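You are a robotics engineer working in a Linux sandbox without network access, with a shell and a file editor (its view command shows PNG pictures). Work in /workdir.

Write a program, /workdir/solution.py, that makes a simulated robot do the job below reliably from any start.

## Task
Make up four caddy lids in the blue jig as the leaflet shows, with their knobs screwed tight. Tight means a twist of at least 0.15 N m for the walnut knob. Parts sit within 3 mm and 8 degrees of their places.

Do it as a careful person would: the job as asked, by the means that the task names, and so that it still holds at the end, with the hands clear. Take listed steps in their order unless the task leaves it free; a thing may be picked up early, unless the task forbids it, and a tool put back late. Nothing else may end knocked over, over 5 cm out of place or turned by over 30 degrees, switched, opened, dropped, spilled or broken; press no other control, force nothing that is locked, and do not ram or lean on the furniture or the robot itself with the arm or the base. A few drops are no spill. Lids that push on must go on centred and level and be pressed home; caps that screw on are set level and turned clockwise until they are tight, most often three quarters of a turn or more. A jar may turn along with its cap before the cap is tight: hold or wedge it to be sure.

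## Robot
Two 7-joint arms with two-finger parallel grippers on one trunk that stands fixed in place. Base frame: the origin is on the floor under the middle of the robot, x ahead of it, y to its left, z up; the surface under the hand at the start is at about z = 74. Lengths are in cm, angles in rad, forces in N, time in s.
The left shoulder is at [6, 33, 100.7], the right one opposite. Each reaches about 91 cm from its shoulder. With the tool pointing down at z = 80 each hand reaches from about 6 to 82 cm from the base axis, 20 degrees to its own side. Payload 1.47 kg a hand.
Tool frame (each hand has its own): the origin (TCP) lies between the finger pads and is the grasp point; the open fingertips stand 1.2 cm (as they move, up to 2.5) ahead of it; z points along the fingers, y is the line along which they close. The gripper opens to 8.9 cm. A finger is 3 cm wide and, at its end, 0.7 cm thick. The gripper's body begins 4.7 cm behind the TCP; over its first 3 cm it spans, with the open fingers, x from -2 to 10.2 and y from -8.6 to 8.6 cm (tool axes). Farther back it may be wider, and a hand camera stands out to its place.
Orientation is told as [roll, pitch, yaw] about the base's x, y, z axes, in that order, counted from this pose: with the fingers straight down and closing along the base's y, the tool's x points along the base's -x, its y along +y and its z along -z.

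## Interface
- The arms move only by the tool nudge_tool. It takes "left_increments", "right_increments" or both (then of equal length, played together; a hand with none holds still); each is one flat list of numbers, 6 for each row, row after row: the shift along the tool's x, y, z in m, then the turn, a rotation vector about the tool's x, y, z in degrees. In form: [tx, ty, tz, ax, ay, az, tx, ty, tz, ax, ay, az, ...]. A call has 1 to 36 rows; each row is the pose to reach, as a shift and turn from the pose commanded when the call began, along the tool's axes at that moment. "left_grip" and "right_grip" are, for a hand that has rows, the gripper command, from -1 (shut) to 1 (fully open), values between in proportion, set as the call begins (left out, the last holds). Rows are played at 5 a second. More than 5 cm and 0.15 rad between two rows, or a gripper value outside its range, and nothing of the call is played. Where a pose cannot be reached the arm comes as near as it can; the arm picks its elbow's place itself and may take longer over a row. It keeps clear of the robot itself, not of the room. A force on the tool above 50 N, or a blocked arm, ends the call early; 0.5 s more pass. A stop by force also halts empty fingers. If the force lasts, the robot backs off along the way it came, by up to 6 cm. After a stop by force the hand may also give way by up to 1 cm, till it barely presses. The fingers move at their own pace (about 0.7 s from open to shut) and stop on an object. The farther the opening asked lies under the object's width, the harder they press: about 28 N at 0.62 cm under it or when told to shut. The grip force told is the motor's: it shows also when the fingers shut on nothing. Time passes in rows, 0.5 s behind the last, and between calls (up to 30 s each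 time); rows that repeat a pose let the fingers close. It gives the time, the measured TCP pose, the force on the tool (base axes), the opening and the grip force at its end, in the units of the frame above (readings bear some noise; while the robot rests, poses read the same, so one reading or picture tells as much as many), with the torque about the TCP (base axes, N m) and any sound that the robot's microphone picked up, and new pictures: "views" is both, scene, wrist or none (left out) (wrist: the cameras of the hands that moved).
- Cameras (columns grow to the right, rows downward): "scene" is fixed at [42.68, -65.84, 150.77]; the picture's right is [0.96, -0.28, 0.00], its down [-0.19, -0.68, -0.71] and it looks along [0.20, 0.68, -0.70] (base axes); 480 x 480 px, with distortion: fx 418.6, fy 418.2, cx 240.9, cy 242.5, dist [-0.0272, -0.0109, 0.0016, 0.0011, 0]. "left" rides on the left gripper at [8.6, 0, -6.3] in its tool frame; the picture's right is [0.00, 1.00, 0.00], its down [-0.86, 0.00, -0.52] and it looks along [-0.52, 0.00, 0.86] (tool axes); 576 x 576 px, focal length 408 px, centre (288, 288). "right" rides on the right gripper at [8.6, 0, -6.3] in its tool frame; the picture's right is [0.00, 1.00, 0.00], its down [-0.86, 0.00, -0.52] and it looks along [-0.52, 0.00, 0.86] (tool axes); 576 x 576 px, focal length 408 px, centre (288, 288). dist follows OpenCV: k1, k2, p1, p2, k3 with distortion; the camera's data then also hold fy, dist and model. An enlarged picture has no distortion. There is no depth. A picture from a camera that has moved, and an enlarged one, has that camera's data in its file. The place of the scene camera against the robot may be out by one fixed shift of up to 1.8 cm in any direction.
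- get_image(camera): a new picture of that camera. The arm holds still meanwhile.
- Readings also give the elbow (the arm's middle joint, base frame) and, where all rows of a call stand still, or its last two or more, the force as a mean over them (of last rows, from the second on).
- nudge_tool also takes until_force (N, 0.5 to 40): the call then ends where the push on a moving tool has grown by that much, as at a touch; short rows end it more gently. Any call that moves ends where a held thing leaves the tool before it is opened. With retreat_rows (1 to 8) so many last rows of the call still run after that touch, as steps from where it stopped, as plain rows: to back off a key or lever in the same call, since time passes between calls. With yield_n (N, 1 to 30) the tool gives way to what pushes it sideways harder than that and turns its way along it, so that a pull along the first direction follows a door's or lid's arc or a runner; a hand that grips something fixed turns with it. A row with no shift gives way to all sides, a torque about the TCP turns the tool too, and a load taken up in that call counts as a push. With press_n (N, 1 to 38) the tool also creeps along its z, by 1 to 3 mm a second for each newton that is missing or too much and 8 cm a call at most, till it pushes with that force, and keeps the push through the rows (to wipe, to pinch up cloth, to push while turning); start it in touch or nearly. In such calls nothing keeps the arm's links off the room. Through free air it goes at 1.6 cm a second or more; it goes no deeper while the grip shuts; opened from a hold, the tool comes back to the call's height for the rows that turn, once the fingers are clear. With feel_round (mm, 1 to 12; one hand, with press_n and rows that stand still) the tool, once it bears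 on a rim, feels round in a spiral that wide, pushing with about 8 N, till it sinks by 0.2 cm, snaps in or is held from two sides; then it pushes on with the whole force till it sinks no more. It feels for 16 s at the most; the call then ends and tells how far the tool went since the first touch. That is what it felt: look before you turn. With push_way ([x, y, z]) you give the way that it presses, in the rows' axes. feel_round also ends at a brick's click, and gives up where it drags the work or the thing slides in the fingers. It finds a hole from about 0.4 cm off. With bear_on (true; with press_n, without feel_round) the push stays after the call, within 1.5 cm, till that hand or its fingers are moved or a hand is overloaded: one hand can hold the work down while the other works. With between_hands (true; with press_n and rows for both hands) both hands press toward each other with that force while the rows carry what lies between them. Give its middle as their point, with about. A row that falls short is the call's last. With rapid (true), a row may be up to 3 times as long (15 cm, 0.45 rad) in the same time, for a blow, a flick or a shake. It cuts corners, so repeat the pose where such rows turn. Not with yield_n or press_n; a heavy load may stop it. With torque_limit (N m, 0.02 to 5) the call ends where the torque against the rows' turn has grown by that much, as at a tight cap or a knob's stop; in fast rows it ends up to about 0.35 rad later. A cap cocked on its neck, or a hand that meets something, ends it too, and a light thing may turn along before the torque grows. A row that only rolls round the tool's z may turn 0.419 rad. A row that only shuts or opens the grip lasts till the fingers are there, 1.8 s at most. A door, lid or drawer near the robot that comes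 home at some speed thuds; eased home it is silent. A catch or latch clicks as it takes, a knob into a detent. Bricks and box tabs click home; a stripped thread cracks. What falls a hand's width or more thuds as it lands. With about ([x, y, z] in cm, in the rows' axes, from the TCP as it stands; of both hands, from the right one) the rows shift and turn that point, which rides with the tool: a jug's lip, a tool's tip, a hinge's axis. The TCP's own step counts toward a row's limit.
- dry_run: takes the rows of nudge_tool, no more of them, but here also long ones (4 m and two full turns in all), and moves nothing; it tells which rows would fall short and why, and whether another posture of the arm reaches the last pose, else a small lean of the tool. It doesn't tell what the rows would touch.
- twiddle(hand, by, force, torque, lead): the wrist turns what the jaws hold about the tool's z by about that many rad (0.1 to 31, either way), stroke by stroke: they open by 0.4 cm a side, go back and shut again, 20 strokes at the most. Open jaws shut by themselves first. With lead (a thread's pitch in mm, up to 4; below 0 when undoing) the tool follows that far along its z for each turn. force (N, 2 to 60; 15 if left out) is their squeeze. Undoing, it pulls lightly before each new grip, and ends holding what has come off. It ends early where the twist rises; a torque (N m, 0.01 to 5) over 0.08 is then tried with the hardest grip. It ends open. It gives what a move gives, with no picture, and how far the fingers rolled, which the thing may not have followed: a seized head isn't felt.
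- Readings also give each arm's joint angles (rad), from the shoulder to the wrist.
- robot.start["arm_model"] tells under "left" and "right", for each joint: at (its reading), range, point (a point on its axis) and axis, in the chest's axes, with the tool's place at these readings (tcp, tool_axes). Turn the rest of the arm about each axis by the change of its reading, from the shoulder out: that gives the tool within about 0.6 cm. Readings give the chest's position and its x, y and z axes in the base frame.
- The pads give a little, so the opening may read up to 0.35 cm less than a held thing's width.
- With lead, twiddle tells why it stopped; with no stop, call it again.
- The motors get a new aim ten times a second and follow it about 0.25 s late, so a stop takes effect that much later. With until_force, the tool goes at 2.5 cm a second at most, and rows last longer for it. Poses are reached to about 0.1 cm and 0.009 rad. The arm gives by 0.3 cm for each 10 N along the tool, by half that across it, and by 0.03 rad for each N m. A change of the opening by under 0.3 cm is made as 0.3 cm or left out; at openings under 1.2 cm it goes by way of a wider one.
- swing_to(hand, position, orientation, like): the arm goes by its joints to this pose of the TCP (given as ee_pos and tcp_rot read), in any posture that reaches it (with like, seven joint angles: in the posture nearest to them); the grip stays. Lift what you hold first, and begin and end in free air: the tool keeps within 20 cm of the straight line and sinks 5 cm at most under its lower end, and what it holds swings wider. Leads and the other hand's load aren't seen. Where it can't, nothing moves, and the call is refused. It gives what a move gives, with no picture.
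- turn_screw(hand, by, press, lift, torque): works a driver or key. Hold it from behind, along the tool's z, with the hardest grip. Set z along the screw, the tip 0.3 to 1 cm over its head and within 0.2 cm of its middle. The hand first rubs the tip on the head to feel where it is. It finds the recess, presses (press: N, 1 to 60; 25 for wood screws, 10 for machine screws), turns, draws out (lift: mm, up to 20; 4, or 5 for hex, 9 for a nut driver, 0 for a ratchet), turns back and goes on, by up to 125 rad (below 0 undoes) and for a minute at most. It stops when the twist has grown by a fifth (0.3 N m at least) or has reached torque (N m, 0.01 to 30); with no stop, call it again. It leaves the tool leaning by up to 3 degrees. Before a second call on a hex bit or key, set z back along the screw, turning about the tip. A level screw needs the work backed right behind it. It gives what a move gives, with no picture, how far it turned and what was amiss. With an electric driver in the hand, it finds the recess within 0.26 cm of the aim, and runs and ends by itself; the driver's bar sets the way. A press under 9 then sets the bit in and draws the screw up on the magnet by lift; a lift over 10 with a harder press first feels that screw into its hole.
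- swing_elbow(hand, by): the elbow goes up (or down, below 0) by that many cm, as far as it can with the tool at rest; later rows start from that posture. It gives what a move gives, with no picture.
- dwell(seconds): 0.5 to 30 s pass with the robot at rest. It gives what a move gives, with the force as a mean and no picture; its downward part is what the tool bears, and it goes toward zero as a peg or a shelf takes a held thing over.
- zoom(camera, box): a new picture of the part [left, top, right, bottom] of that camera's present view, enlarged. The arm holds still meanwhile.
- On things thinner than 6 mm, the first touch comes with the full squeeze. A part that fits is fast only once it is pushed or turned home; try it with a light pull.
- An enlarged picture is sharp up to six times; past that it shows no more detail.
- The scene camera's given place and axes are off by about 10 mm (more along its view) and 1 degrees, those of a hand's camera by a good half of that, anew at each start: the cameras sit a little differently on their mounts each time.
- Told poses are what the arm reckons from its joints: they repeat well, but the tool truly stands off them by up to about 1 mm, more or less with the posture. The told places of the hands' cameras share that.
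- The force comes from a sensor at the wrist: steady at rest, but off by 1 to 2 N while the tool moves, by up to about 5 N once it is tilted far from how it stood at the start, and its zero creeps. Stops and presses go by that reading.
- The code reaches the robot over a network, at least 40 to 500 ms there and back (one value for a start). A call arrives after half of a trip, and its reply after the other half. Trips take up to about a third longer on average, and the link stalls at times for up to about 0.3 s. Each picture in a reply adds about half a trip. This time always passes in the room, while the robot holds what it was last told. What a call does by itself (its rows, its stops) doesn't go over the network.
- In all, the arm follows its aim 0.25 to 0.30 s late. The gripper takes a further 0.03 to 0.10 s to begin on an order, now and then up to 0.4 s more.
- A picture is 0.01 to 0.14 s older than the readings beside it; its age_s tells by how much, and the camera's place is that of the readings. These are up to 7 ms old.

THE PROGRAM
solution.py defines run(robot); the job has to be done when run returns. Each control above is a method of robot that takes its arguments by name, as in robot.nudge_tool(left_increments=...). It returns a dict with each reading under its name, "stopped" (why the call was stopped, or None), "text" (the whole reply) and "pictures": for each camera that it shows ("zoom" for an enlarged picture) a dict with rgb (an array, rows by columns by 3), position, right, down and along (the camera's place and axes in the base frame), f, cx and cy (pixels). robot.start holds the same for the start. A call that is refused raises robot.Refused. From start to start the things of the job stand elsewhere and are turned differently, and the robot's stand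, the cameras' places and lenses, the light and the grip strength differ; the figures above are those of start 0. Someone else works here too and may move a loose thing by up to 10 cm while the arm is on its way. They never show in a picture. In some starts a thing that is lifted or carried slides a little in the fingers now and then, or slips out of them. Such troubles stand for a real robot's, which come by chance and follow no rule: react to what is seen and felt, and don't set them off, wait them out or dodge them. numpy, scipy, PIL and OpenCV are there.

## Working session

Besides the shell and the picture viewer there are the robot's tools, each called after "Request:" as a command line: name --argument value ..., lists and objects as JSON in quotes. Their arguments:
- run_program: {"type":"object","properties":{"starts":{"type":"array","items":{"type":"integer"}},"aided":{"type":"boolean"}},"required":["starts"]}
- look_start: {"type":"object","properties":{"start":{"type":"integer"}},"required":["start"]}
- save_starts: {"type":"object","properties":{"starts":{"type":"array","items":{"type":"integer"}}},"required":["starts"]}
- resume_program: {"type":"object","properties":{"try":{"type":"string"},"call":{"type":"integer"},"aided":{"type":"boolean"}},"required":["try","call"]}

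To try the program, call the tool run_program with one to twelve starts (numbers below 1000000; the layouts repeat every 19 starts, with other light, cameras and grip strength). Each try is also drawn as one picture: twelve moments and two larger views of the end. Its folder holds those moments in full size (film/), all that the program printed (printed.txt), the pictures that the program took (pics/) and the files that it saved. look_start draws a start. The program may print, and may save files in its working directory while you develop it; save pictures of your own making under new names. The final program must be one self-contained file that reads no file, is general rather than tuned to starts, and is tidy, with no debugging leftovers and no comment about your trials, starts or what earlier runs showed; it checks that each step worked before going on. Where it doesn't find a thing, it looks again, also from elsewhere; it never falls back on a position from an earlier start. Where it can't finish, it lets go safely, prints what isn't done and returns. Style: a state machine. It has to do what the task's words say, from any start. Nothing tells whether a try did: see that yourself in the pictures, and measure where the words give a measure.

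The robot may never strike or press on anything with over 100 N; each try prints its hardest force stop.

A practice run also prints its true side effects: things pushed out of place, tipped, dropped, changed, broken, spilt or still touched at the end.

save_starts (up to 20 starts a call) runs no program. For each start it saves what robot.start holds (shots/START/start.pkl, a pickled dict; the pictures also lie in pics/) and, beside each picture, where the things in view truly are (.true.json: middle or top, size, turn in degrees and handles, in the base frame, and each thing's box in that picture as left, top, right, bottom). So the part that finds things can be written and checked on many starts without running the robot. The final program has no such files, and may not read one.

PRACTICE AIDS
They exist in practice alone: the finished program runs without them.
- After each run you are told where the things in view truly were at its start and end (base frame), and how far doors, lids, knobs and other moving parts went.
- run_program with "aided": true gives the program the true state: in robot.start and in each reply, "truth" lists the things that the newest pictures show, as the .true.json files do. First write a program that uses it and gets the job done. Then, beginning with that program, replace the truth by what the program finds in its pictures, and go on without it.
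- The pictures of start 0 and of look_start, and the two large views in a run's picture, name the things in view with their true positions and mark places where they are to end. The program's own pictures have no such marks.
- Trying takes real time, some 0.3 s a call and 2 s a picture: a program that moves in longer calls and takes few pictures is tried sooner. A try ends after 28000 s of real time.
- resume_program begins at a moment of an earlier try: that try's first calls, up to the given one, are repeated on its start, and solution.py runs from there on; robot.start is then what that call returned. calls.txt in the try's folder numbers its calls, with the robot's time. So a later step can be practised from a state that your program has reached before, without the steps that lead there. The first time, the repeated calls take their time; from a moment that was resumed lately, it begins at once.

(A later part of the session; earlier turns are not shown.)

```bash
            view.bench = arm.bench
            self.bench.note_table(view)
        for aside in (10, 34):
            self.note(arm, self.view_of(arm, arm.jig.pos + (0, arm.sign * aside, 0), 30, 0.15, 44))
        if any(arm.jig is None for arm in self.arms):
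            return self.calibrate
        self.planner = Planner(self.bench, self.arms)
        return self.choose

    def lookouts(self):
        """Where to search from: round the last close look and the parts that are due, then all over the table."""
        points = self.inspected[:1] + [part.pose.pos for part in self.bench.parts(self.bench.due) if not self.bench.missing()]
        points += [self.bench.jig.pos + (ahead, aside, 0) for aside in (-42, -20, 0, 20, 42) for ahead in (-8, 10)]
        return [(point, *viewpoint) for viewpoint in WIDE_VIEWS for point in points]

    def choose(self):
        self.plan = None
        if self.fruitless >= PATIENCE:
            return self.finish
        if self.leads:
            return self.inspect
        if self.bench.due is None:
            return self.finish
        can_search = self.searches < len(self.lookouts())
        if can_search and self.bench.missing():
            return self.search
        self.plan = self.planner.next_plan(self.busy)
        if self.plan:
            return self.approach
        return self.search if can_search else self.finish

    def search(self):
        """Looks over a stretch of the table, from a new place each time."""
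        point, *viewpoint = self.lookouts()[self.searches]
        self.searches += 1
        arm = self.handiest(point)
        view = self.view_of(arm, point, *viewpoint)
        self.note(arm, copy(view))
        if self.bench.missing():
            self.follow(find_clues([view], [self.bench.evidence(view)], self.bench.due)[:2])
        return self.choose

    def inspect(self):
        """Looks at one point from all round, for a part that may lie there in any attitude."""
        point = self.leads.pop(0)
        self.inspected.append(point)
        arm, kind = self.handiest(point), self.bench.due
        viewpoints = CLOSE_VIEWS if arm.swing(arm.aim) < np.radians(140) else CLOSE_VIEWS[::-1]
        views = [self.view_of(arm, point, *viewpoint) for viewpoint in viewpoints]
        evidence = [self.bench.evidence(view) for view in views] if kind else []
        clues = find_clues(views, evidence, kind)[:3] if kind else []
        found = [find_astray(views, evidence, kind, clue) for clue in clues if np.linalg.norm((clue - point)[:2]) < 7]
        pose, merit = max(found, key=itemgetter(1), default=(None, 0))
        if merit > 0.45:
            self.admit(arm, kind, pose)
        else:
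            self.bench.recount(views)
        for view in views:
            self.note(arm, view)
        if self.bench.missing():
            self.follow(clues)
        else:
            self.leads = self.leads if self.bench.due is None else []
        return self.choose

    def admit(self, arm, kind, pose):
        """Takes on the books a part that a close look has turned up."""
        pocket = next((pocket for pocket in self.bench.open_pockets(kind)
                       if sits(kind, pose, seat_of(arm.jig, pocket, kind))), None)
        if pocket is not None and (kind is not KNOB or pocket in self.twists):
            self.count_in(pocket)
        elif pose.tilt < (0.06 if kind.square else 0.2) and abs(pose.pos[2] - TABLE) < 0.25:
            self.bench.loose.append(Part(kind, Pose.level(pose.pos, pose.yaw).at_height(TABLE)))
        else:
            self.bench.loose.append(Part(kind, pose, astray=True, pocket=pocket))

    # -------- states: taking a part

    def approach(self):
        """Looks at the part from close by, and goes on only if it lies as planned."""
        plan = self.plan
        arm, part, before = plan.arm, plan.part, plan.part.pose
        self.fruitless += 1
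        self.call_in(arm)
        self.travel(arm, plan.take.backed(LOOK_BACK), opening=plan.opening)
        if part.astray:
            return self.take
        if part not in self.note(arm, arm.look()):
            if part in self.bench.loose:
                self.bench.loose.remove(part)
            if self.bench.missing():
                self.lose_track(before.pos)
            return self.choose
        spin = wrap(part.pose.yaw - before.yaw, QUARTER) if part.kind.square else 0
        shift = part.pose.pos - before.pos
        plan.take = plan.take.spun(spin, before.pos).shifted(shift * (1, 1, 0))
        crowding = self.planner.crowding(plan.take, hand_points(plan.opening), self.bench.boxes(part))
        if abs(spin) > 0.15 or np.linalg.norm(shift * (1, 1, 8)) > 2 or crowding + self.planner.strain(arm, plan.take) == np.inf:
            return self.choose
        return self.take

    def take(self):
        plan = self.plan
        arm, part, kind = plan.arm, plan.part, plan.part.kind
        self.bench.loose.remove(part)
        self.move(arm, arm.path(arm.aim, plan.take.backed(3.5), 1.5))
        if self.lower(arm, plan.take, 7, 0.45) > 0.4:
            raise Setback(f"the fingers met something on their way down to the {kind.name}")
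        arm.grip(max(0, plan.width - kind.squeeze))
        self.confirm_hold()
        self.attempts = 0
        if part.pocket is not None:
            self.seat = Pose(part.pose.pos)
            return self.start_thread
        self.held = in_hand(part.pose, arm.pose if part.astray else plan.take)
        return self.carry

    def carry(self):
        plan = self.plan
        arm, kind = plan.arm, plan.part.kind
        hover = plan.put.shifted(UP * 6) if plan.pocket is None else plan.put.backed(kind.hover)
        load = np.concatenate([hand_points(arm.opening), self.held @ kind.shape.corners])
        height = self.bench.clear_height() + max(-(load @ pose.rot[2]).min()
                                                 for pose in [arm.aim] + arm.path(arm.aim, hover, 50))
        if arm.aim.pos[2] < height:
            arm.go(arm.aim.at_height(height), 1.2)
        self.confirm_hold()
        self.travel(arm, hover, height, step=3.0)
        self.confirm_hold()
        return self.put_down if plan.pocket is None else self.align

    def see_held(self):
        """Brings the held part's pose up to date. Returns the picture without the part, and whether it was made out."""
        arm, kind = self.plan.arm, self.plan.part.kind
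        view = arm.look()
        pose, support = find_held(view, kind, arm.pose @ self.held)
        if support > 0.4:
            self.held = arm.pose.inverse() @ pose
        view.blank(arm.pose @ self.held @ (kind.shape.corners * 1.06 - UP * 0.1))
        return view, support > 0.4

    def put_down(self):
        """Lowers the part to the table, with the hand's lean suited to how the part lies in the fingers by now."""
        plan = self.plan
        arm, kind = plan.arm, plan.part.kind
        spot = plan.put @ self.held @ kind.middle
        self.see_held()
        for _, rest in self.planner.rests(kind, self.held, plan.opening)[:8]:
            put = Pose.level([*spot[:2], TABLE], plan.put.yaw) @ rest
            if self.planner.strain(arm, put) + self.planner.crowding(put, hand_points(plan.opening), self.bench.boxes()) < np.inf:
                plan.put = put
                break
        self.move(arm, arm.path(arm.aim, plan.put.shifted(UP * 6), 2.0))
        if self.lower(arm, plan.put.shifted(UP * 1.0), 5, 0.5) > 1.2:
            self.bench.bare &= ~GRID.round(spot, 2.5)
            raise Setback("the place on the table is taken")
        self.lower(arm, plan.put.shifted(-UP * 0.5), 4, 0.15)
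        self.let_go()
        self.lose_track(spot)
        return self.choose

    def let_go(self):
        """Opens the fingers and draws the hand back."""
        arm = self.busy
        arm.grip(arm.opening + 1.2)
        self.held = None
        clear = arm.aim.shifted(UP * 2.5)
        arm.play(arm.path(arm.aim, clear, 1.0) + arm.path(clear, clear.backed(LOOK_BACK - 2.5), 2.5))

    # -------- states: putting it in

    def align(self):
        """Finds the held part and its seat in one picture, so that the camera's errors cancel."""
        plan = self.plan
        arm, kind = plan.arm, plan.part.kind
        view, made_out = self.see_held()
        if not made_out or abs(arm.opening - kind.width) > 0.25:
            raise Setback(f"the {kind.name} does not lie properly in the fingers")
        seat, yaw = self.see_seat(view), (arm.pose @ self.held).yaw
        self.seat = Pose.level(seat.pos, yaw + (wrap(seat.yaw - yaw, QUARTER) if kind.square else 0))
        goal = self.seat @ self.held.inverse()
        if (room(goal.shifted(UP * 0.15) @ hand_points(plan.opening), self.bench.boxes()) <= 0
                or not arm.reaches(goal, 0.3) or (kind is KNOB and (plan.put.inverse() @ goal).tilt > 0.1)):
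            raise Setback(f"the {kind.name} has slid too far in the fingers")
        return self.insert

    def see_seat(self, view):
        plan = self.plan
        arm, kind = plan.arm, plan.part.kind
        expected = seat_of(arm.jig, plan.pocket, kind)
        self.bench.hide_stacks(view, arm.jig, but=plan.pocket)
        if kind is CORE:
            jig, support = fit([view], JIG, arm.jig, (0.2, 0.2, 0.04, 0.001, 0.001, 0.005))
            seat = seat_of(jig, plan.pocket, kind)
        else:
            under = KINDS[KINDS.index(kind) - 1]
            pose, support = find_seated(view, under, seat_of(arm.jig, plan.pocket, under), 0.2)
            seat = pose.shifted(UP * (kind.seat - under.seat))
        return seat if support > 0.4 and apart(seat, expected) < 0.35 else expected

    def insert(self):
        """Lowers the part until it bears, and feels for the way in if it stands too high."""
        arm, kind = self.plan.arm, self.plan.part.kind
        goal = self.seat @ self.held.inverse()
        if self.lower(arm, goal.shifted(UP * (kind.lead_in + 0.6)), 8, 0.5) < 0.3:
            self.lower(arm, goal.shifted(-UP * 0.5), 3 if kind is KNOB else 6, 0.15)
        for _ in range(2):
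            if 0.25 < self.height_over_seat() < kind.lead_in + 0.3 and kind is not KNOB and arm.pressing:
                arm.feel_round(8)
        self.confirm_hold()
        if not -0.35 < self.height_over_seat() < (0.45 if kind is KNOB else 0.3):
            return self.retry
        return self.start_thread if kind is KNOB else self.release

    def retry(self):
        self.attempts += 1
        if self.attempts > 2:
            raise Setback(f"the {self.plan.part.kind.name} does not go in")
        return self.carry

    def release(self):
        """Lets go, and confirms in a picture that the part lies where it belongs."""
        arm, kind = self.plan.arm, self.plan.part.kind
        self.let_go()
        pose, support = find_seated(arm.look(), kind, self.seat, 0.6)
        if support < 0.45 or not sits(kind, pose, self.seat):
            raise Setback(f"the {kind.name} does not sit in its place")
        self.count_in(self.plan.pocket)
        return self.choose

    # -------- states: screwing a knob on

    def stroke(self, angle, **options):
        """Turns the hand about the knob's axis; a negative angle screws on, and then the hand sinks with the knob."""
        arm = self.plan.arm
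        count = int(np.ceil(abs(angle) / (0.4 if arm.aim.tilt > np.pi - 0.008 else 0.14)))
        return arm.play([arm.aim.spun(part, self.seat.pos).shifted(UP * PITCH * min(part, 0) / (2 * np.pi))
                         for part in np.linspace(0, angle, count + 1)[1:]], **options)

    def new_grip(self):
        """Lets go of the knob, winds the wrist back and takes the knob again."""
        arm = self.plan.arm
        arm.grip(KNOB.width + 1.2)
        self.stroke(self.planner.scope(arm, arm.aim, self.seat.pos, 1))
        self.idle_twist = self.twist()
        arm.grip(0)
        self.confirm_hold()

    def twist(self):
        """The wrist's torque about the knob's axis, in N m."""
        arm = self.plan.arm
        return arm.read("moment")[2] + np.cross((arm.pose.pos - self.seat.pos) / 100, arm.read("force"))[2]

    def start_thread(self):
        """Turns the knob on, then lifts a little: if the thread has caught, the lid comes along."""
        plan = self.plan
        arm = plan.arm
        arm.go(arm.aim.shifted(-UP * 0.07))
        self.stroke(-self.planner.scope(arm, arm.aim, self.seat.pos, -1), torque_limit=0.1)
        bearing, height = arm.aim, arm.pose.pos[2]
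        arm.go(bearing.at_height(height + 0.45), 0.15)
        view = arm.look()
        view.blank(Pose(self.seat.pos + UP * 0.3) @ (KNOB.shape.corners * 1.25))
        caught = find_rise(view, seat_of(arm.jig, plan.pocket, TOP)) > (arm.pose.pos[2] - height) / 2
        arm.go(bearing, 0.15)
        self.confirm_hold()
        if caught:
            self.held = None
            return self.screw
        self.stroke(self.planner.scope(arm, arm.aim, self.seat.pos, 1))
        self.held = self.held or in_hand(self.seat, arm.pose)
        return self.retry

    def screw(self):
        """Strokes until the twist rises."""
        arm, turned = self.plan.arm, 0.0
        while turned < 2 * np.pi * (THREAD / PITCH + 3):
            self.new_grip()
            scope = self.planner.scope(arm, arm.aim, self.seat.pos, -1)
            if scope < 0.3:
                break
            if self.stroke(-scope, torque_limit=0.1):
                return self.tighten
            turned += scope
        raise Setback("the knob does not come tight")

    def tighten(self):
        """Turns on in small steps until the knob bears the aimed twist, or the fingers can give no more."""
        arm, twists = self.plan.arm, [0.0]
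        while max(twists) < AIMED_TWIST and len(twists) - np.argmax(twists) < 12:
            if self.planner.scope(arm, arm.aim, self.seat.pos, -1) < 0.2:
                self.new_grip()
            self.stroke(-0.12)
            twists.append(self.twist() - self.idle_twist)
        if max(twists) < 0.1:
            self.attempts += 1
            if self.attempts > 5:
                raise Setback("the knob does not come tight")
            return self.screw
        self.twists[self.plan.pocket] = max(twists)
        self.seat = seat_of(arm.jig, self.plan.pocket, KNOB).shifted(-UP * THREAD)
        return self.release

    # -------- states: setbacks and the end

    def recover(self):
        """Frees the hand after a setback, and has the place of the mishap looked at."""
        plan, arm = self.plan, self.busy
        if plan:
            self.planner.failed += [(plan.arm, plan.take), (plan.arm, plan.put)]
        if self.held and arm.pressing:
            _, put = self.planner.set_down(arm, plan.part.kind, self.held, plan.opening, arm.aim)
            if put is None:
                return self.finish
            self.plan = replace(plan, put=put, pocket=None)
            return self.carry
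        if plan and self.bench.missing():
            self.lose_track(arm.pose @ (2 * UP))
        self.plan = None
        if arm.aim.pos[2] < 86:
            self.let_go()
        self.held = None
        return self.choose

    def finish(self):
        """Puts down what a hand may still hold, and clears the table."""
        arm = self.busy
        if arm and arm.pressing:
            if self.held:
                self.lower(arm, arm.aim.at_height(TABLE), 5, 0.5)
            self.let_go()
        for arm in self.arms:
            if self.busy in (arm, None):
                self.park(arm)

    def report(self):
        stacks = self.bench.stacks if self.bench else [0] * len(JIG.POCKETS)
        undone = [f"{kind.name} of lid {pocket + 1}" for pocket, count in enumerate(stacks) for kind in KINDS[count:]]
        undone += [f"tightening of lid {pocket + 1}" for pocket, twist in self.twists.items() if twist < TIGHT]
        print("Not done: " + ", ".join(undone) if undone else "All four lids are made up and tight.")
        for pocket, twist in sorted(self.twists.items()):
            print(f"The knob of lid {pocket + 1} bore {twist:.3f} N m.")


def run(robot):
    Job(robot).run()
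''')
sub('70_job.py','''        self.note(arm, copy(view))
        if self.bench.missing():
            self.follow(find_clues([view], [self.bench.evidence(view)], self.bench.due)[:2])
''','''        clues = find_clues([view], [self.bench.evidence(view)], self.bench.due)
        self.note(arm, view)
        if self.bench.missing():
            self.follow(clues[:2])
''')
sub('10_head.py','''    def inverse(self):''','''    def inverse(self):''')
E
dev/mk.sh dev/wrap.py
cat > dev/t_plan2.py <<'E'
from replay import *
for run in sys.argv[1:]:
    r=Replay(run);job=r.job;b=job.bench;print(run,[len(b.parts(k)) for k in KINDS])
    if run=='010_start5':
        for i in (393,396): v=r.view(i);job.bench.note_table(v)
    while b.due:
        t=time.time();p=job.planner.next_plan(job.busy)
        if not p: print('NO PLAN',[q.pose.pos for q in b.parts(b.due)]);break
        a=p.arm;job.busy=a
        if p.pitch or p.pocket is None or p.cost>6: print(f"{p.part.kind.name} {p.part.pose.pos} {a.side} cost {p.cost:.1f} lean {180-np.degrees(p.take.tilt):.0f}>{180-np.degrees(p.put.tilt):.0f} swing {np.degrees(a.swing(p.take)):.0f}>{np.degrees(a.swing(p.put)):.0f} slack {a.slack(p.take):.1f} {a.slack(p.put):.1f} pocket {p.pocket} open {p.opening:.1f} {p.put.pos} gap {b.tall_gap(p.take@hand_points(p.opening)):.1f} {time.time()-t:.1f}s")
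        if p.pocket is None: q=p.put@in_hand(p.part.pose,p.take);p.part.pose=Pose.level(q.pos,q.yaw).at_height(74)
        else: b.loose.remove(p.part);b.stacks[p.pocket]+=1
E
cd dev; OMP_NUM_THREADS=1 timeout 550 python t_plan2.py 010_start5 010_start0 010_start7 2>&1 | tail -40
```

```text
010_start5 [4, 4, 4, 4]
knob [ 77.57 -26.94  73.97] right cost 8.3 lean 15>15 swing 320>322 slack 5.7 19.0 pocket None open 3.4 [ 63.85 -25.95  77.38] gap 0.6 4.6s
010_start0 [4, 4, 4, 4]
core [61.4  51.88 73.99] left cost 1.5 lean 10>10 swing 176>206 slack 18.3 2.6 pocket 1 open 6.0 [72.55  1.39 78.14] gap 7.8 0.1s
seal [82.77 33.94 75.5 ] left cost 2.4 lean 15>15 swing 179>206 slack 2.3 4.5 pocket 1 open 6.7 [72.29  1.39 78.3 ] gap 2.4 0.2s
seal [82.77 24.99 75.49] left cost 2.7 lean 15>15 swing 186>199 slack 1.8 8.5 pocket 0 open 6.7 [72.23 10.99 78.3 ] gap 2.1 0.1s
top [ 61.01 -18.03  73.97] right cost 0.9 lean 6>6 swing 192>217 slack 18.1 2.7 pocket 2 open 7.2 [62.88 10.79 79.28] gap 23.2 0.4s
top [82.64 -2.48 73.98] right cost 4.9 lean 30>30 swing 167>207 slack 1.1 7.8 pocket 1 open 7.2 [72.32  1.32 79.47] gap 3.1 0.1s
knob [ 92.43 -22.13  73.99] right cost 11.0 lean 52>51 swing 187>191 slack 0.7 20.3 pocket None open 4.2 [ 70.94 -20.2   77.07] gap 1.7 4.2s
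knob [ 71.38 -20.2   74.  ] right cost 2.7 lean 15>15 swing 131>146 slack 10.0 2.8 pocket 1 open 4.2 [72.53  0.96 81.67] gap 17.1 0.6s
010_start7 [4, 4, 4, 4]
core [82.95 16.97 73.99] left cost 3.4 lean 22>22 swing 172>211 slack 2.6 7.8 pocket 0 open 6.0 [67.7  -4.11 78.28] gap 1.8 0.1s
seal [70.3  21.83 75.5 ] left cost 1.1 lean 6>6 swing 198>211 slack 9.8 2.6 pocket 0 open 6.7 [67.69 -4.11 78.21] gap 12.4 0.4s
seal [63.71 11.78 75.49] right cost 1.8 lean 10>10 swing 210>198 slack 3.3 12.1 pocket 1 open 6.7 [ 67.38 -13.84  78.25] gap 14.6 0.2s
top [ 78.93 -38.88  73.99] right cost 1.3 lean 10>10 swing 161>205 slack 3.5 8.3 pocket 0 open 7.2 [67.53 -4.24 79.32] gap 2.7 0.5s
top [77.54 -6.61 73.98] right cost 2.7 lean 22>22 swing 194>201 slack 4.9 25.4 pocket 3 open 7.2 [ 57.75 -13.8   79.44] gap 2.1 0.2s
top [77.77  2.2  73.98] right cost 3.7 lean 30>30 swing 199>198 slack 3.3 18.9 pocket 1 open 7.2 [ 67.28 -13.84  79.45] gap 2.6 0.1s
```

```bash
cd /workdir && ls && wc -l src/* dev/* && cat dev/wrap.py && cat dev/mk.sh
```

```text
dev
pics
runs
shots
solution.py
src
start0
tile.py
tmp
    97 src/10_head.py
   181 src/20_shapes.py
   257 src/30_view.py
   157 src/35_find.py
   176 src/40_arm.py
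   203 src/50_bench.py
   221 src/60_plan.py
   510 src/70_job.py
    36 dev/base0.py
    51 dev/base1.py
    10 dev/calls.py
    29 dev/collect.py
    25 dev/colors.py
    57 dev/fitjig.py
    40 dev/fitjig2.py
    26 dev/fitparts.py
     1 dev/fix_r4.npy
    20 dev/geo.py
     5 dev/kin.py
  1802 dev/lib.py
     3 dev/mk.sh
    24 dev/mounts.pkl
    12 dev/pic.py
    37 dev/replay.py
    19 dev/t_ast.py
    23 dev/t_cal.py
    31 dev/t_cal2.py
    36 dev/t_cal3.py
    27 dev/t_col.py
    28 dev/t_det.py
     6 dev/t_gap.py
    12 dev/t_hand.py
    34 dev/t_held.py
     8 dev/t_jig.py
    18 dev/t_lean.py
    25 dev/t_plan.py
    12 dev/t_plan2.py
    19 dev/t_pull.py
    80 dev/wrap.py
  4358 total


# ---- development wrapper
import pickle as _pickle, time as _time, traceback as _tb


class _Log:
    def __init__(self, robot):
        self._r, self.start, self.Refused, self.log = robot, robot.start, robot.Refused, []
        self.t = 0

    def __getattr__(self, name):
        def call(**k):
            try:
                r = getattr(self._r, name)(**k)
            except self.Refused as e:
                self.log.append((name, k, str(e))); raise
            self.t = r.get("time_s", self.t)
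            q = dict(r)
            if r.get("pictures"):
                q["pictures"] = {c: dict(p, rgb=cv2.imencode(".png", p["rgb"])[1]) for c, p in r["pictures"].items()}
            self.log.append((name, k, q))
            return r
        return call


def _trace(job, robot, out):
    np.set_printoptions(suppress=True, linewidth=200, precision=2)
    def say(*a):
        out(" ".join(str(x) for x in a))
    def hook(name):
        f = getattr(Job, name)
        def g():
            n0 = len(robot.log)
            try:
                return f(job)
            except Setback as e:
                say("   !!", name, e); raise
            finally:
                p = job.plan
                a = p.arm if p else job.busy
                x = ""
                if name == "calibrate": x = f"{job.busy.mount[:3]} {np.degrees(job.busy.mount[3:])} {job.bench.jig.pos} {[len(job.bench.parts(k)) for k in KINDS]}"
                if name == "choose" and p: x = f"{p.part.kind.name} {p.part.pose.pos} {a.side} pitch {np.degrees(p.pitch):.0f} swing {np.degrees(a.swing(p.take)):.0f}>{np.degrees(a.swing(p.put)):.0f} pocket {p.pocket}"
                if name == "approach": x = f"{p.part.pose.pos} q {a.read('joint angles')}"
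                if name == "take": x = f"w {a.opening} f {a.read('grip_force')} held {job.held.pos if job.held else None}"
                if name == "align" and job.held and job.seat: x = f"held {job.held.pos} {np.degrees(turn_vector((Pose.tool((0,0,0),0,p.pitch)@job.held).rot))} seat {job.seat.pos-p.place.pos}"
                if name == "insert" and job.held:
                    x = f"h {job.height_over_seat():.2f} off {((a.pose@job.held).pos-job.seat.pos)[:2]} F {a.read('force')} q {a.read('joint angles')}"
                if name == "tighten": x = f"{job.twists}"
                say(f"{robot.t:6.0f} #{n0}-{len(robot.log)} {name}", x)
        g.__name__ = name
        setattr(job, name, g)
    for name in dir(Job):
        f = getattr(Job, name)
        if callable(f) and not name.startswith("_") and f.__code__.co_argcount == 1 and name not in ("run", "report", "twist", "height_over_seat", "confirm_hold", "new_grip"):
            hook(name)
    G = globals()
    for name in ("find_held", "find_seated"):
        def w(view, kind, e, *a, _f=G.setdefault("_o" + name, G[name]), _n=name):
            p, s = _f(view, kind, e, *a)
            o = e.inverse() @ p
            say("          ", _n, kind.name, o.pos, np.degrees(turn_vector(o.rot)), f"{s:.2f}")
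            return p, s
        G[name] = w


def run(robot):
    robot = _Log(robot)
    job = Job(robot)
    f = open("trace.txt", "w")
    _trace(job, robot, lambda s: (f.write(s + "\n"), f.flush()))
    t = _time.time()
    try:
        job.run()
    except Exception:
        print(_tb.format_exc()[-900:])
    finally:
        _pickle.dump((robot.start, robot.log), open("log.pkl", "wb"))
        print(f"sim {robot.t:.0f} s, real {_time.time() - t:.0f} s, {len(robot.log)} calls")
#!/bin/bash
# usage: mk.sh [extra.py]   -> solution.py = program + extra
cd /workdir; cat src/*.py > dev/lib.py; cat src/*.py "$@" > solution.py
```

```bash
cd /workdir && cat src/70_job.py
```

```text
# ---------------------------------------------------------------- the job

TIGHT = 0.15            # N m
AIMED_TWIST = 0.18      # N m
PATIENCE = 20           # how many tries and setbacks in a row may bring no part into the jig
# Viewpoints: how far the wrist is wound in degrees, how the hand leans, and the camera's distance.
CALIBRATION_VIEWS = ((35, -0.3, 28), (35, 0, 22), (110, 0, 25), (180, 0.35, 26), (250, 0, 25),
                     (145, 0.15, 28), (70, -0.15, 26), (215, 0.2, 24))
CLOSE_VIEWS = ((35, 0.1, 21), (115, 0.1, 21), (180, 0.5, 21), (245, 0.1, 21))
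WIDE_VIEWS = ((30, 0.15, 36), (75, 0.15, 30))


class Job:
    """The state machine. Each state is a method that returns the next state, or None at the end."""

    def __init__(self, robot):
        self.robot = robot
        self.arms = [Arm(robot, side) for side in ("right", "left")]
        self.bench = self.planner = self.plan = None
        self.busy = None            # the arm that is over the table
        self.held = None            # the held part's pose in the tool's frame
        self.seat = None            # where the held part is to come to rest
        self.leads = []             # points that call for a close look
        self.inspected = []         # points that have had one since a part was last lost
        self.twists = {}            # by pocket, the twist that its knob was seen to bear
        self.idle_twist = 0.0       # what the wrist reads with the fingers open
        self.fruitless = self.searches = self.attempts = 0

    def run(self):
        state = self.locate_jig
        while state is not None:
            try:
                state = state()
            except (Setback, self.robot.Refused) as setback:
                print(f"{state.__name__}: {setback}")
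                self.fruitless += 1
                if state == self.finish:
                    break
                state = self.recover if self.planner and self.fruitless < PATIENCE + 4 else self.finish
        self.report()

    # -------- moves

    def travel(self, arm, goal, height=84.0, opening=None, step=4.0):
        """Takes the hand to the goal, by way of an easier posture if the arm cannot follow from its present one."""
        def route():
            if self.planner is None:
                return arm.path(arm.aim, goal, step)
            return self.planner.route(arm, goal, height, step, arm.opening if opening is None else opening)

        poses = route()
        if not arm.can_play(poses):
            self.move(arm, arm.path(arm.aim, self.high_over(arm, arm.aim), step))
            arm.swing_to(self.high_over(arm, goal))
            poses = route()
            if not arm.can_play(poses):
                raise Setback(f"the {arm.side} hand cannot get there")
        self.move(arm, poses, opening)

    def high_over(self, arm, pose):
        high = arm.drawn_in(pose.at_height(max(pose.pos[2], 97)), 8)
        return self.planner.kept_clear(arm, high) if self.planner else high

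    @staticmethod
    def move(arm, poses, opening=None):
        stopped = arm.play(poses, opening)
        if stopped:
            raise Setback(f"the {arm.side} hand did not arrive: {stopped}")

    @staticmethod
    def lower(arm, goal, force, step):
        """Goes straight to the goal until a touch. Returns how far short of it the hand stopped."""
        arm.go(goal, step, until_force=force)
        return np.linalg.norm(arm.pose.pos - goal.pos)

    def park(self, arm):
        place = np.array([36, arm.sign * 50, 100.0])
        self.travel(arm, Pose.tool(place, arm.bearing(place) + arm.sign * 0.7), height=92.0)

    def call_in(self, arm):
        """Gives the room over the table to this arm."""
        if self.busy is not arm:
            for other in self.arms:
                if other is not arm and self.busy in (other, None):
                    self.park(other)
            self.busy = arm

    def handiest(self, point):
        return min(self.arms, key=lambda arm: np.linalg.norm(point - arm.shoulder) - 5 * (arm is self.busy))

    def view_of(self, arm, point, swing, pitch, distance):
        """A picture of a point from one of the viewpoints."""
        hand = Pose.tool((0, 0, 0), arm.bearing(point) + arm.sign * np.radians(swing), pitch)
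        camera = hand @ LOOK
        hand = hand.shifted(point - distance * camera.rot[:, 2] - camera.pos)
        self.call_in(arm)
        self.travel(arm, self.planner.kept_clear(arm, hand) if self.planner else arm.drawn_in(hand), opening=OPEN)
        return arm.look()

    def note(self, arm, view):
        """Takes in what a picture shows of the table. Returns the loose parts in it."""
        self.bench.hide_stacks(view, arm.jig)
        shown = [part for kind in KINDS[min(self.bench.stacks):] for part in self.bench.note_parts(view, kind)]
        self.bench.note_table(view)
        self.bench.loose = [part for part in self.bench.loose if self.bench.tall_gap(part.pose.pos) > 0]
        return [part for part in shown if part in self.bench.loose]

    def lose_track(self, point):
        """A part has been left somewhere about this point."""
        self.leads, self.inspected, self.searches = [np.r_[point[:2], TABLE + 1.5]], [], 0

    def follow(self, clues):
        self.leads += [clue for clue in clues if any(arm.slack(Pose.tool(clue, 0, 0.8)) > -10 for arm in self.arms)
                       and all(np.linalg.norm((clue - point)[:2]) > 5 for point in self.inspected + self.leads)]

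    def count_in(self, pocket):
        self.bench.stacks[pocket] += 1
        self.fruitless = self.searches = 0
        self.inspected = []
        self.leads = [] if self.bench.due else [self.bench.jig.pos]

    def height_over_seat(self):
        return (self.plan.arm.pose @ self.held).pos[2] - self.seat.pos[2]

    def confirm_hold(self):
        if not self.plan.arm.pressing:
            raise Setback(f"the {self.plan.part.kind.name} is not in the {self.plan.arm.side} hand")

    # -------- states: finding things

    def locate_jig(self):
        yaws = np.radians(np.arange(-90, 90, 6))
        jig, match = max((find_jig(View(picture), yaws) for picture in self.robot.start["pictures"].values()),
                         key=itemgetter(1))
        for arm, ahead, aside in product(self.arms, (55, 70), (0, 25)):
            if match < 0.6:
                view = self.view_of(arm, np.array([ahead, arm.sign * aside, TABLE]), 35, 0.15, 45)
                jig, match = find_jig(view, yaws)
        if match < 0.6:
            raise Setback("the jig is nowhere to be seen")
        self.bench = Bench(jig)
        return self.calibrate

    def calibrate(self):
        """Finds how one hand's camera sits from views of the jig, then surveys that hand's side of the table."""
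        arm = next(arm for arm in self.arms if arm.jig is None)
        views, sightings = [], []
        for viewpoint in CALIBRATION_VIEWS:
            if len(sightings) < 5:
                views.append(self.view_of(arm, self.bench.jig.pos, *viewpoint))
                sighted = sight_jig(views[-1], self.bench.jig)
                if sighted:
                    sightings.append((views[-1].told, sighted))
        if len(sightings) < 4:
            raise Setback(f"the {arm.side} camera does not make out the jig")
        arm.mount, arm.jig = calibrate(sightings, self.bench.jig)
        self.bench.jig = arm.jig
        for view in views:
            view.camera = view.told.nudged(arm.mount)
        arm.bench = table_colour(views, arm.jig)
        for view in views:
            view.bench = arm.bench
            self.bench.note_table(view)
        for aside in (10, 34):
            self.note(arm, self.view_of(arm, arm.jig.pos + (0, arm.sign * aside, 0), 30, 0.15, 44))
        if any(arm.jig is None for arm in self.arms):
            return self.calibrate
        self.planner = Planner(self.bench, self.arms)
        return self.choose

    def lookouts(self):
        """Where to search from: round the last close look and the parts that are due, then all over the table."""
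        points = self.inspected[:1] + [part.pose.pos for part in self.bench.parts(self.bench.due) if not self.bench.missing()]
        points += [self.bench.jig.pos + (ahead, aside, 0) for aside in (-42, -20, 0, 20, 42) for ahead in (-8, 10)]
        return [(point, *viewpoint) for viewpoint in WIDE_VIEWS for point in points]

    def choose(self):
        self.plan = None
        if self.fruitless >= PATIENCE:
            return self.finish
        if self.leads:
            return self.inspect
        if self.bench.due is None:
            return self.finish
        can_search = self.searches < len(self.lookouts())
        if can_search and self.bench.missing():
            return self.search
        self.plan = self.planner.next_plan(self.busy)
        if self.plan:
            return self.approach
        return self.search if can_search else self.finish

    def search(self):
        """Looks over a stretch of the table, from a new place each time."""
        point, *viewpoint = self.lookouts()[self.searches]
        self.searches += 1
        arm = self.handiest(point)
        view = self.view_of(arm, point, *viewpoint)
        clues = find_clues([view], [self.bench.evidence(view)], self.bench.due)
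        self.note(arm, view)
        if self.bench.missing():
            self.follow(clues[:2])
        return self.choose

    def inspect(self):
        """Looks at one point from all round, for a part that may lie there in any attitude."""
        point = self.leads.pop(0)
        self.inspected.append(point)
        arm, kind = self.handiest(point), self.bench.due
        viewpoints = CLOSE_VIEWS if arm.swing(arm.aim) < np.radians(140) else CLOSE_VIEWS[::-1]
        views = [self.view_of(arm, point, *viewpoint) for viewpoint in viewpoints]
        evidence = [self.bench.evidence(view) for view in views] if kind else []
        clues = find_clues(views, evidence, kind)[:3] if kind else []
        found = [find_astray(views, evidence, kind, clue) for clue in clues if np.linalg.norm((clue - point)[:2]) < 7]
        pose, merit = max(found, key=itemgetter(1), default=(None, 0))
        if merit > 0.45:
            self.admit(arm, kind, pose)
        else:
            self.bench.recount(views)
        for view in views:
            self.note(arm, view)
        if self.bench.missing():
            self.follow(clues)
        else:
            self.leads = self.leads if self.bench.due is None else []
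        return self.choose

    def admit(self, arm, kind, pose):
        """Takes on the books a part that a close look has turned up."""
        pocket = next((pocket for pocket in self.bench.open_pockets(kind)
                       if sits(kind, pose, seat_of(arm.jig, pocket, kind))), None)
        if pocket is not None and (kind is not KNOB or pocket in self.twists):
            self.count_in(pocket)
        elif pose.tilt < (0.06 if kind.square else 0.2) and abs(pose.pos[2] - TABLE) < 0.25:
            self.bench.loose.append(Part(kind, Pose.level(pose.pos, pose.yaw).at_height(TABLE)))
        else:
            self.bench.loose.append(Part(kind, pose, astray=True, pocket=pocket))

    # -------- states: taking a part

    def approach(self):
        """Looks at the part from close by, and goes on only if it lies as planned."""
        plan = self.plan
        arm, part, before = plan.arm, plan.part, plan.part.pose
        self.fruitless += 1
        self.call_in(arm)
        self.travel(arm, plan.take.backed(LOOK_BACK), opening=plan.opening)
        if part.astray:
            return self.take
        if part not in self.note(arm, arm.look()):
            if part in self.bench.loose:
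                self.bench.loose.remove(part)
            if self.bench.missing():
                self.lose_track(before.pos)
            return self.choose
        spin = wrap(part.pose.yaw - before.yaw, QUARTER) if part.kind.square else 0
        shift = part.pose.pos - before.pos
        plan.take = plan.take.spun(spin, before.pos).shifted(shift * (1, 1, 0))
        crowding = self.planner.crowding(plan.take, hand_points(plan.opening), self.bench.boxes(part))
        if abs(spin) > 0.15 or np.linalg.norm(shift * (1, 1, 8)) > 2 or crowding + self.planner.strain(arm, plan.take) == np.inf:
            return self.choose
        return self.take

    def take(self):
        plan = self.plan
        arm, part, kind = plan.arm, plan.part, plan.part.kind
        self.bench.loose.remove(part)
        self.move(arm, arm.path(arm.aim, plan.take.backed(3.5), 1.5))
        if self.lower(arm, plan.take, 7, 0.45) > 0.4:
            raise Setback(f"the fingers met something on their way down to the {kind.name}")
        arm.grip(max(0, plan.width - kind.squeeze))
        self.confirm_hold()
        self.attempts = 0
        if part.pocket is not None:
            self.seat = Pose(part.pose.pos)
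            return self.start_thread
        self.held = in_hand(part.pose, arm.pose if part.astray else plan.take)
        return self.carry

    def carry(self):
        plan = self.plan
        arm, kind = plan.arm, plan.part.kind
        hover = plan.put.shifted(UP * 6) if plan.pocket is None else plan.put.backed(kind.hover)
        load = np.concatenate([hand_points(arm.opening), self.held @ kind.shape.corners])
        height = self.bench.clear_height() + max(-(load @ pose.rot[2]).min()
                                                 for pose in [arm.aim] + arm.path(arm.aim, hover, 50))
        if arm.aim.pos[2] < height:
            arm.go(arm.aim.at_height(height), 1.2)
        self.confirm_hold()
        self.travel(arm, hover, height, step=3.0)
        self.confirm_hold()
        return self.put_down if plan.pocket is None else self.align

    def see_held(self):
        """Brings the held part's pose up to date. Returns the picture without the part, and whether it was made out."""
        arm, kind = self.plan.arm, self.plan.part.kind
        view = arm.look()
        pose, support = find_held(view, kind, arm.pose @ self.held)
        if support > 0.4:
            self.held = arm.pose.inverse() @ pose
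        view.blank(arm.pose @ self.held @ (kind.shape.corners * 1.06 - UP * 0.1))
        return view, support > 0.4

    def put_down(self):
        """Lowers the part to the table, with the hand's lean suited to how the part lies in the fingers by now."""
        plan = self.plan
        arm, kind = plan.arm, plan.part.kind
        spot = plan.put @ self.held @ kind.middle
        self.see_held()
        for _, rest in self.planner.rests(kind, self.held, plan.opening)[:8]:
            put = Pose.level([*spot[:2], TABLE], plan.put.yaw) @ rest
            if self.planner.strain(arm, put) + self.planner.crowding(put, hand_points(plan.opening), self.bench.boxes()) < np.inf:
                plan.put = put
                break
        self.move(arm, arm.path(arm.aim, plan.put.shifted(UP * 6), 2.0))
        if self.lower(arm, plan.put.shifted(UP * 1.0), 5, 0.5) > 1.2:
            self.bench.bare &= ~GRID.round(spot, 2.5)
            raise Setback("the place on the table is taken")
        self.lower(arm, plan.put.shifted(-UP * 0.5), 4, 0.15)
        self.let_go()
        self.lose_track(spot)
        return self.choose

    def let_go(self):
        """Opens the fingers and draws the hand back."""
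        arm = self.busy
        arm.grip(arm.opening + 1.2)
        self.held = None
        clear = arm.aim.shifted(UP * 2.5)
        arm.play(arm.path(arm.aim, clear, 1.0) + arm.path(clear, clear.backed(LOOK_BACK - 2.5), 2.5))

    # -------- states: putting it in

    def align(self):
        """Finds the held part and its seat in one picture, so that the camera's errors cancel."""
        plan = self.plan
        arm, kind = plan.arm, plan.part.kind
        view, made_out = self.see_held()
        if not made_out or abs(arm.opening - kind.width) > 0.25:
            raise Setback(f"the {kind.name} does not lie properly in the fingers")
        seat, yaw = self.see_seat(view), (arm.pose @ self.held).yaw
        self.seat = Pose.level(seat.pos, yaw + (wrap(seat.yaw - yaw, QUARTER) if kind.square else 0))
        goal = self.seat @ self.held.inverse()
        if (room(goal.shifted(UP * 0.15) @ hand_points(plan.opening), self.bench.boxes()) <= 0
                or not arm.reaches(goal, 0.3) or (kind is KNOB and (plan.put.inverse() @ goal).tilt > 0.1)):
            raise Setback(f"the {kind.name} has slid too far in the fingers")
        return self.insert

    def see_seat(self, view):
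        plan = self.plan
        arm, kind = plan.arm, plan.part.kind
        expected = seat_of(arm.jig, plan.pocket, kind)
        self.bench.hide_stacks(view, arm.jig, but=plan.pocket)
        if kind is CORE:
            jig, support = fit([view], JIG, arm.jig, (0.2, 0.2, 0.04, 0.001, 0.001, 0.005))
            seat = seat_of(jig, plan.pocket, kind)
        else:
            under = KINDS[KINDS.index(kind) - 1]
            pose, support = find_seated(view, under, seat_of(arm.jig, plan.pocket, under), 0.2)
            seat = pose.shifted(UP * (kind.seat - under.seat))
        return seat if support > 0.4 and apart(seat, expected) < 0.35 else expected

    def insert(self):
        """Lowers the part until it bears, and feels for the way in if it stands too high."""
        arm, kind = self.plan.arm, self.plan.part.kind
        goal = self.seat @ self.held.inverse()
        if self.lower(arm, goal.shifted(UP * (kind.lead_in + 0.6)), 8, 0.5) < 0.3:
            self.lower(arm, goal.shifted(-UP * 0.5), 3 if kind is KNOB else 6, 0.15)
        for _ in range(2):
            if 0.25 < self.height_over_seat() < kind.lead_in + 0.3 and kind is not KNOB and arm.pressing:
                arm.feel_round(8)
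        self.confirm_hold()
        if not -0.35 < self.height_over_seat() < (0.45 if kind is KNOB else 0.3):
            return self.retry
        return self.start_thread if kind is KNOB else self.release

    def retry(self):
        self.attempts += 1
        if self.attempts > 2:
            raise Setback(f"the {self.plan.part.kind.name} does not go in")
        return self.carry

    def release(self):
        """Lets go, and confirms in a picture that the part lies where it belongs."""
        arm, kind = self.plan.arm, self.plan.part.kind
        self.let_go()
        pose, support = find_seated(arm.look(), kind, self.seat, 0.6)
        if support < 0.45 or not sits(kind, pose, self.seat):
            raise Setback(f"the {kind.name} does not sit in its place")
        self.count_in(self.plan.pocket)
        return self.choose

    # -------- states: screwing a knob on

    def stroke(self, angle, **options):
        """Turns the hand about the knob's axis; a negative angle screws on, and then the hand sinks with the knob."""
        arm = self.plan.arm
        count = int(np.ceil(abs(angle) / (0.4 if arm.aim.tilt > np.pi - 0.008 else 0.14)))
        return arm.play([arm.aim.spun(part, self.seat.pos).shifted(UP * PITCH * min(part, 0) / (2 * np.pi))
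                         for part in np.linspace(0, angle, count + 1)[1:]], **options)

    def new_grip(self):
        """Lets go of the knob, winds the wrist back and takes the knob again."""
        arm = self.plan.arm
        arm.grip(KNOB.width + 1.2)
        self.stroke(self.planner.scope(arm, arm.aim, self.seat.pos, 1))
        self.idle_twist = self.twist()
        arm.grip(0)
        self.confirm_hold()

    def twist(self):
        """The wrist's torque about the knob's axis, in N m."""
        arm = self.plan.arm
        return arm.read("moment")[2] + np.cross((arm.pose.pos - self.seat.pos) / 100, arm.read("force"))[2]

    def start_thread(self):
        """Turns the knob on, then lifts a little: if the thread has caught, the lid comes along."""
        plan = self.plan
        arm = plan.arm
        arm.go(arm.aim.shifted(-UP * 0.07))
        self.stroke(-self.planner.scope(arm, arm.aim, self.seat.pos, -1), torque_limit=0.1)
        bearing, height = arm.aim, arm.pose.pos[2]
        arm.go(bearing.at_height(height + 0.45), 0.15)
        view = arm.look()
        view.blank(Pose(self.seat.pos + UP * 0.3) @ (KNOB.shape.corners * 1.25))
        caught = find_rise(view, seat_of(arm.jig, plan.pocket, TOP)) > (arm.pose.pos[2] - height) / 2
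        arm.go(bearing, 0.15)
        self.confirm_hold()
        if caught:
            self.held = None
            return self.screw
        self.stroke(self.planner.scope(arm, arm.aim, self.seat.pos, 1))
        self.held = self.held or in_hand(self.seat, arm.pose)
        return self.retry

    def screw(self):
        """Strokes until the twist rises."""
        arm, turned = self.plan.arm, 0.0
        while turned < 2 * np.pi * (THREAD / PITCH + 3):
            self.new_grip()
            scope = self.planner.scope(arm, arm.aim, self.seat.pos, -1)
            if scope < 0.3:
                break
            if self.stroke(-scope, torque_limit=0.1):
                return self.tighten
            turned += scope
        raise Setback("the knob does not come tight")

    def tighten(self):
        """Turns on in small steps until the knob bears the aimed twist, or the fingers can give no more."""
        arm, twists = self.plan.arm, [0.0]
        while max(twists) < AIMED_TWIST and len(twists) - np.argmax(twists) < 12:
            if self.planner.scope(arm, arm.aim, self.seat.pos, -1) < 0.2:
                self.new_grip()
            self.stroke(-0.12)
            twists.append(self.twist() - self.idle_twist)
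        if max(twists) < 0.1:
            self.attempts += 1
            if self.attempts > 5:
                raise Setback("the knob does not come tight")
            return self.screw
        self.twists[self.plan.pocket] = max(twists)
        self.seat = seat_of(arm.jig, self.plan.pocket, KNOB).shifted(-UP * THREAD)
        return self.release

    # -------- states: setbacks and the end

    def recover(self):
        """Frees the hand after a setback, and has the place of the mishap looked at."""
        plan, arm = self.plan, self.busy
        if plan:
            self.planner.failed += [(plan.arm, plan.take), (plan.arm, plan.put)]
        if self.held and arm.pressing:
            _, put = self.planner.set_down(arm, plan.part.kind, self.held, plan.opening, arm.aim)
            if put is None:
                return self.finish
            self.plan = replace(plan, put=put, pocket=None)
            return self.carry
        if plan and self.bench.missing():
            self.lose_track(arm.pose @ (2 * UP))
        self.plan = None
        if arm.aim.pos[2] < 86:
            self.let_go()
        self.held = None
        return self.choose

    def finish(self):
        """Puts down what a hand may still hold, and clears the table."""
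        arm = self.busy
        if arm and arm.pressing:
            if self.held:
                self.lower(arm, arm.aim.at_height(TABLE), 5, 0.5)
            self.let_go()
        for arm in self.arms:
            if self.busy in (arm, None):
                self.park(arm)

    def report(self):
        stacks = self.bench.stacks if self.bench else [0] * len(JIG.POCKETS)
        undone = [f"{kind.name} of lid {pocket + 1}" for pocket, count in enumerate(stacks) for kind in KINDS[count:]]
        undone += [f"tightening of lid {pocket + 1}" for pocket, twist in self.twists.items() if twist < TIGHT]
        print("Not done: " + ", ".join(undone) if undone else "All four lids are made up and tight.")
        for pocket, twist in sorted(self.twists.items()):
            print(f"The knob of lid {pocket + 1} bore {twist:.3f} N m.")


def run(robot):
    Job(robot).run()
```

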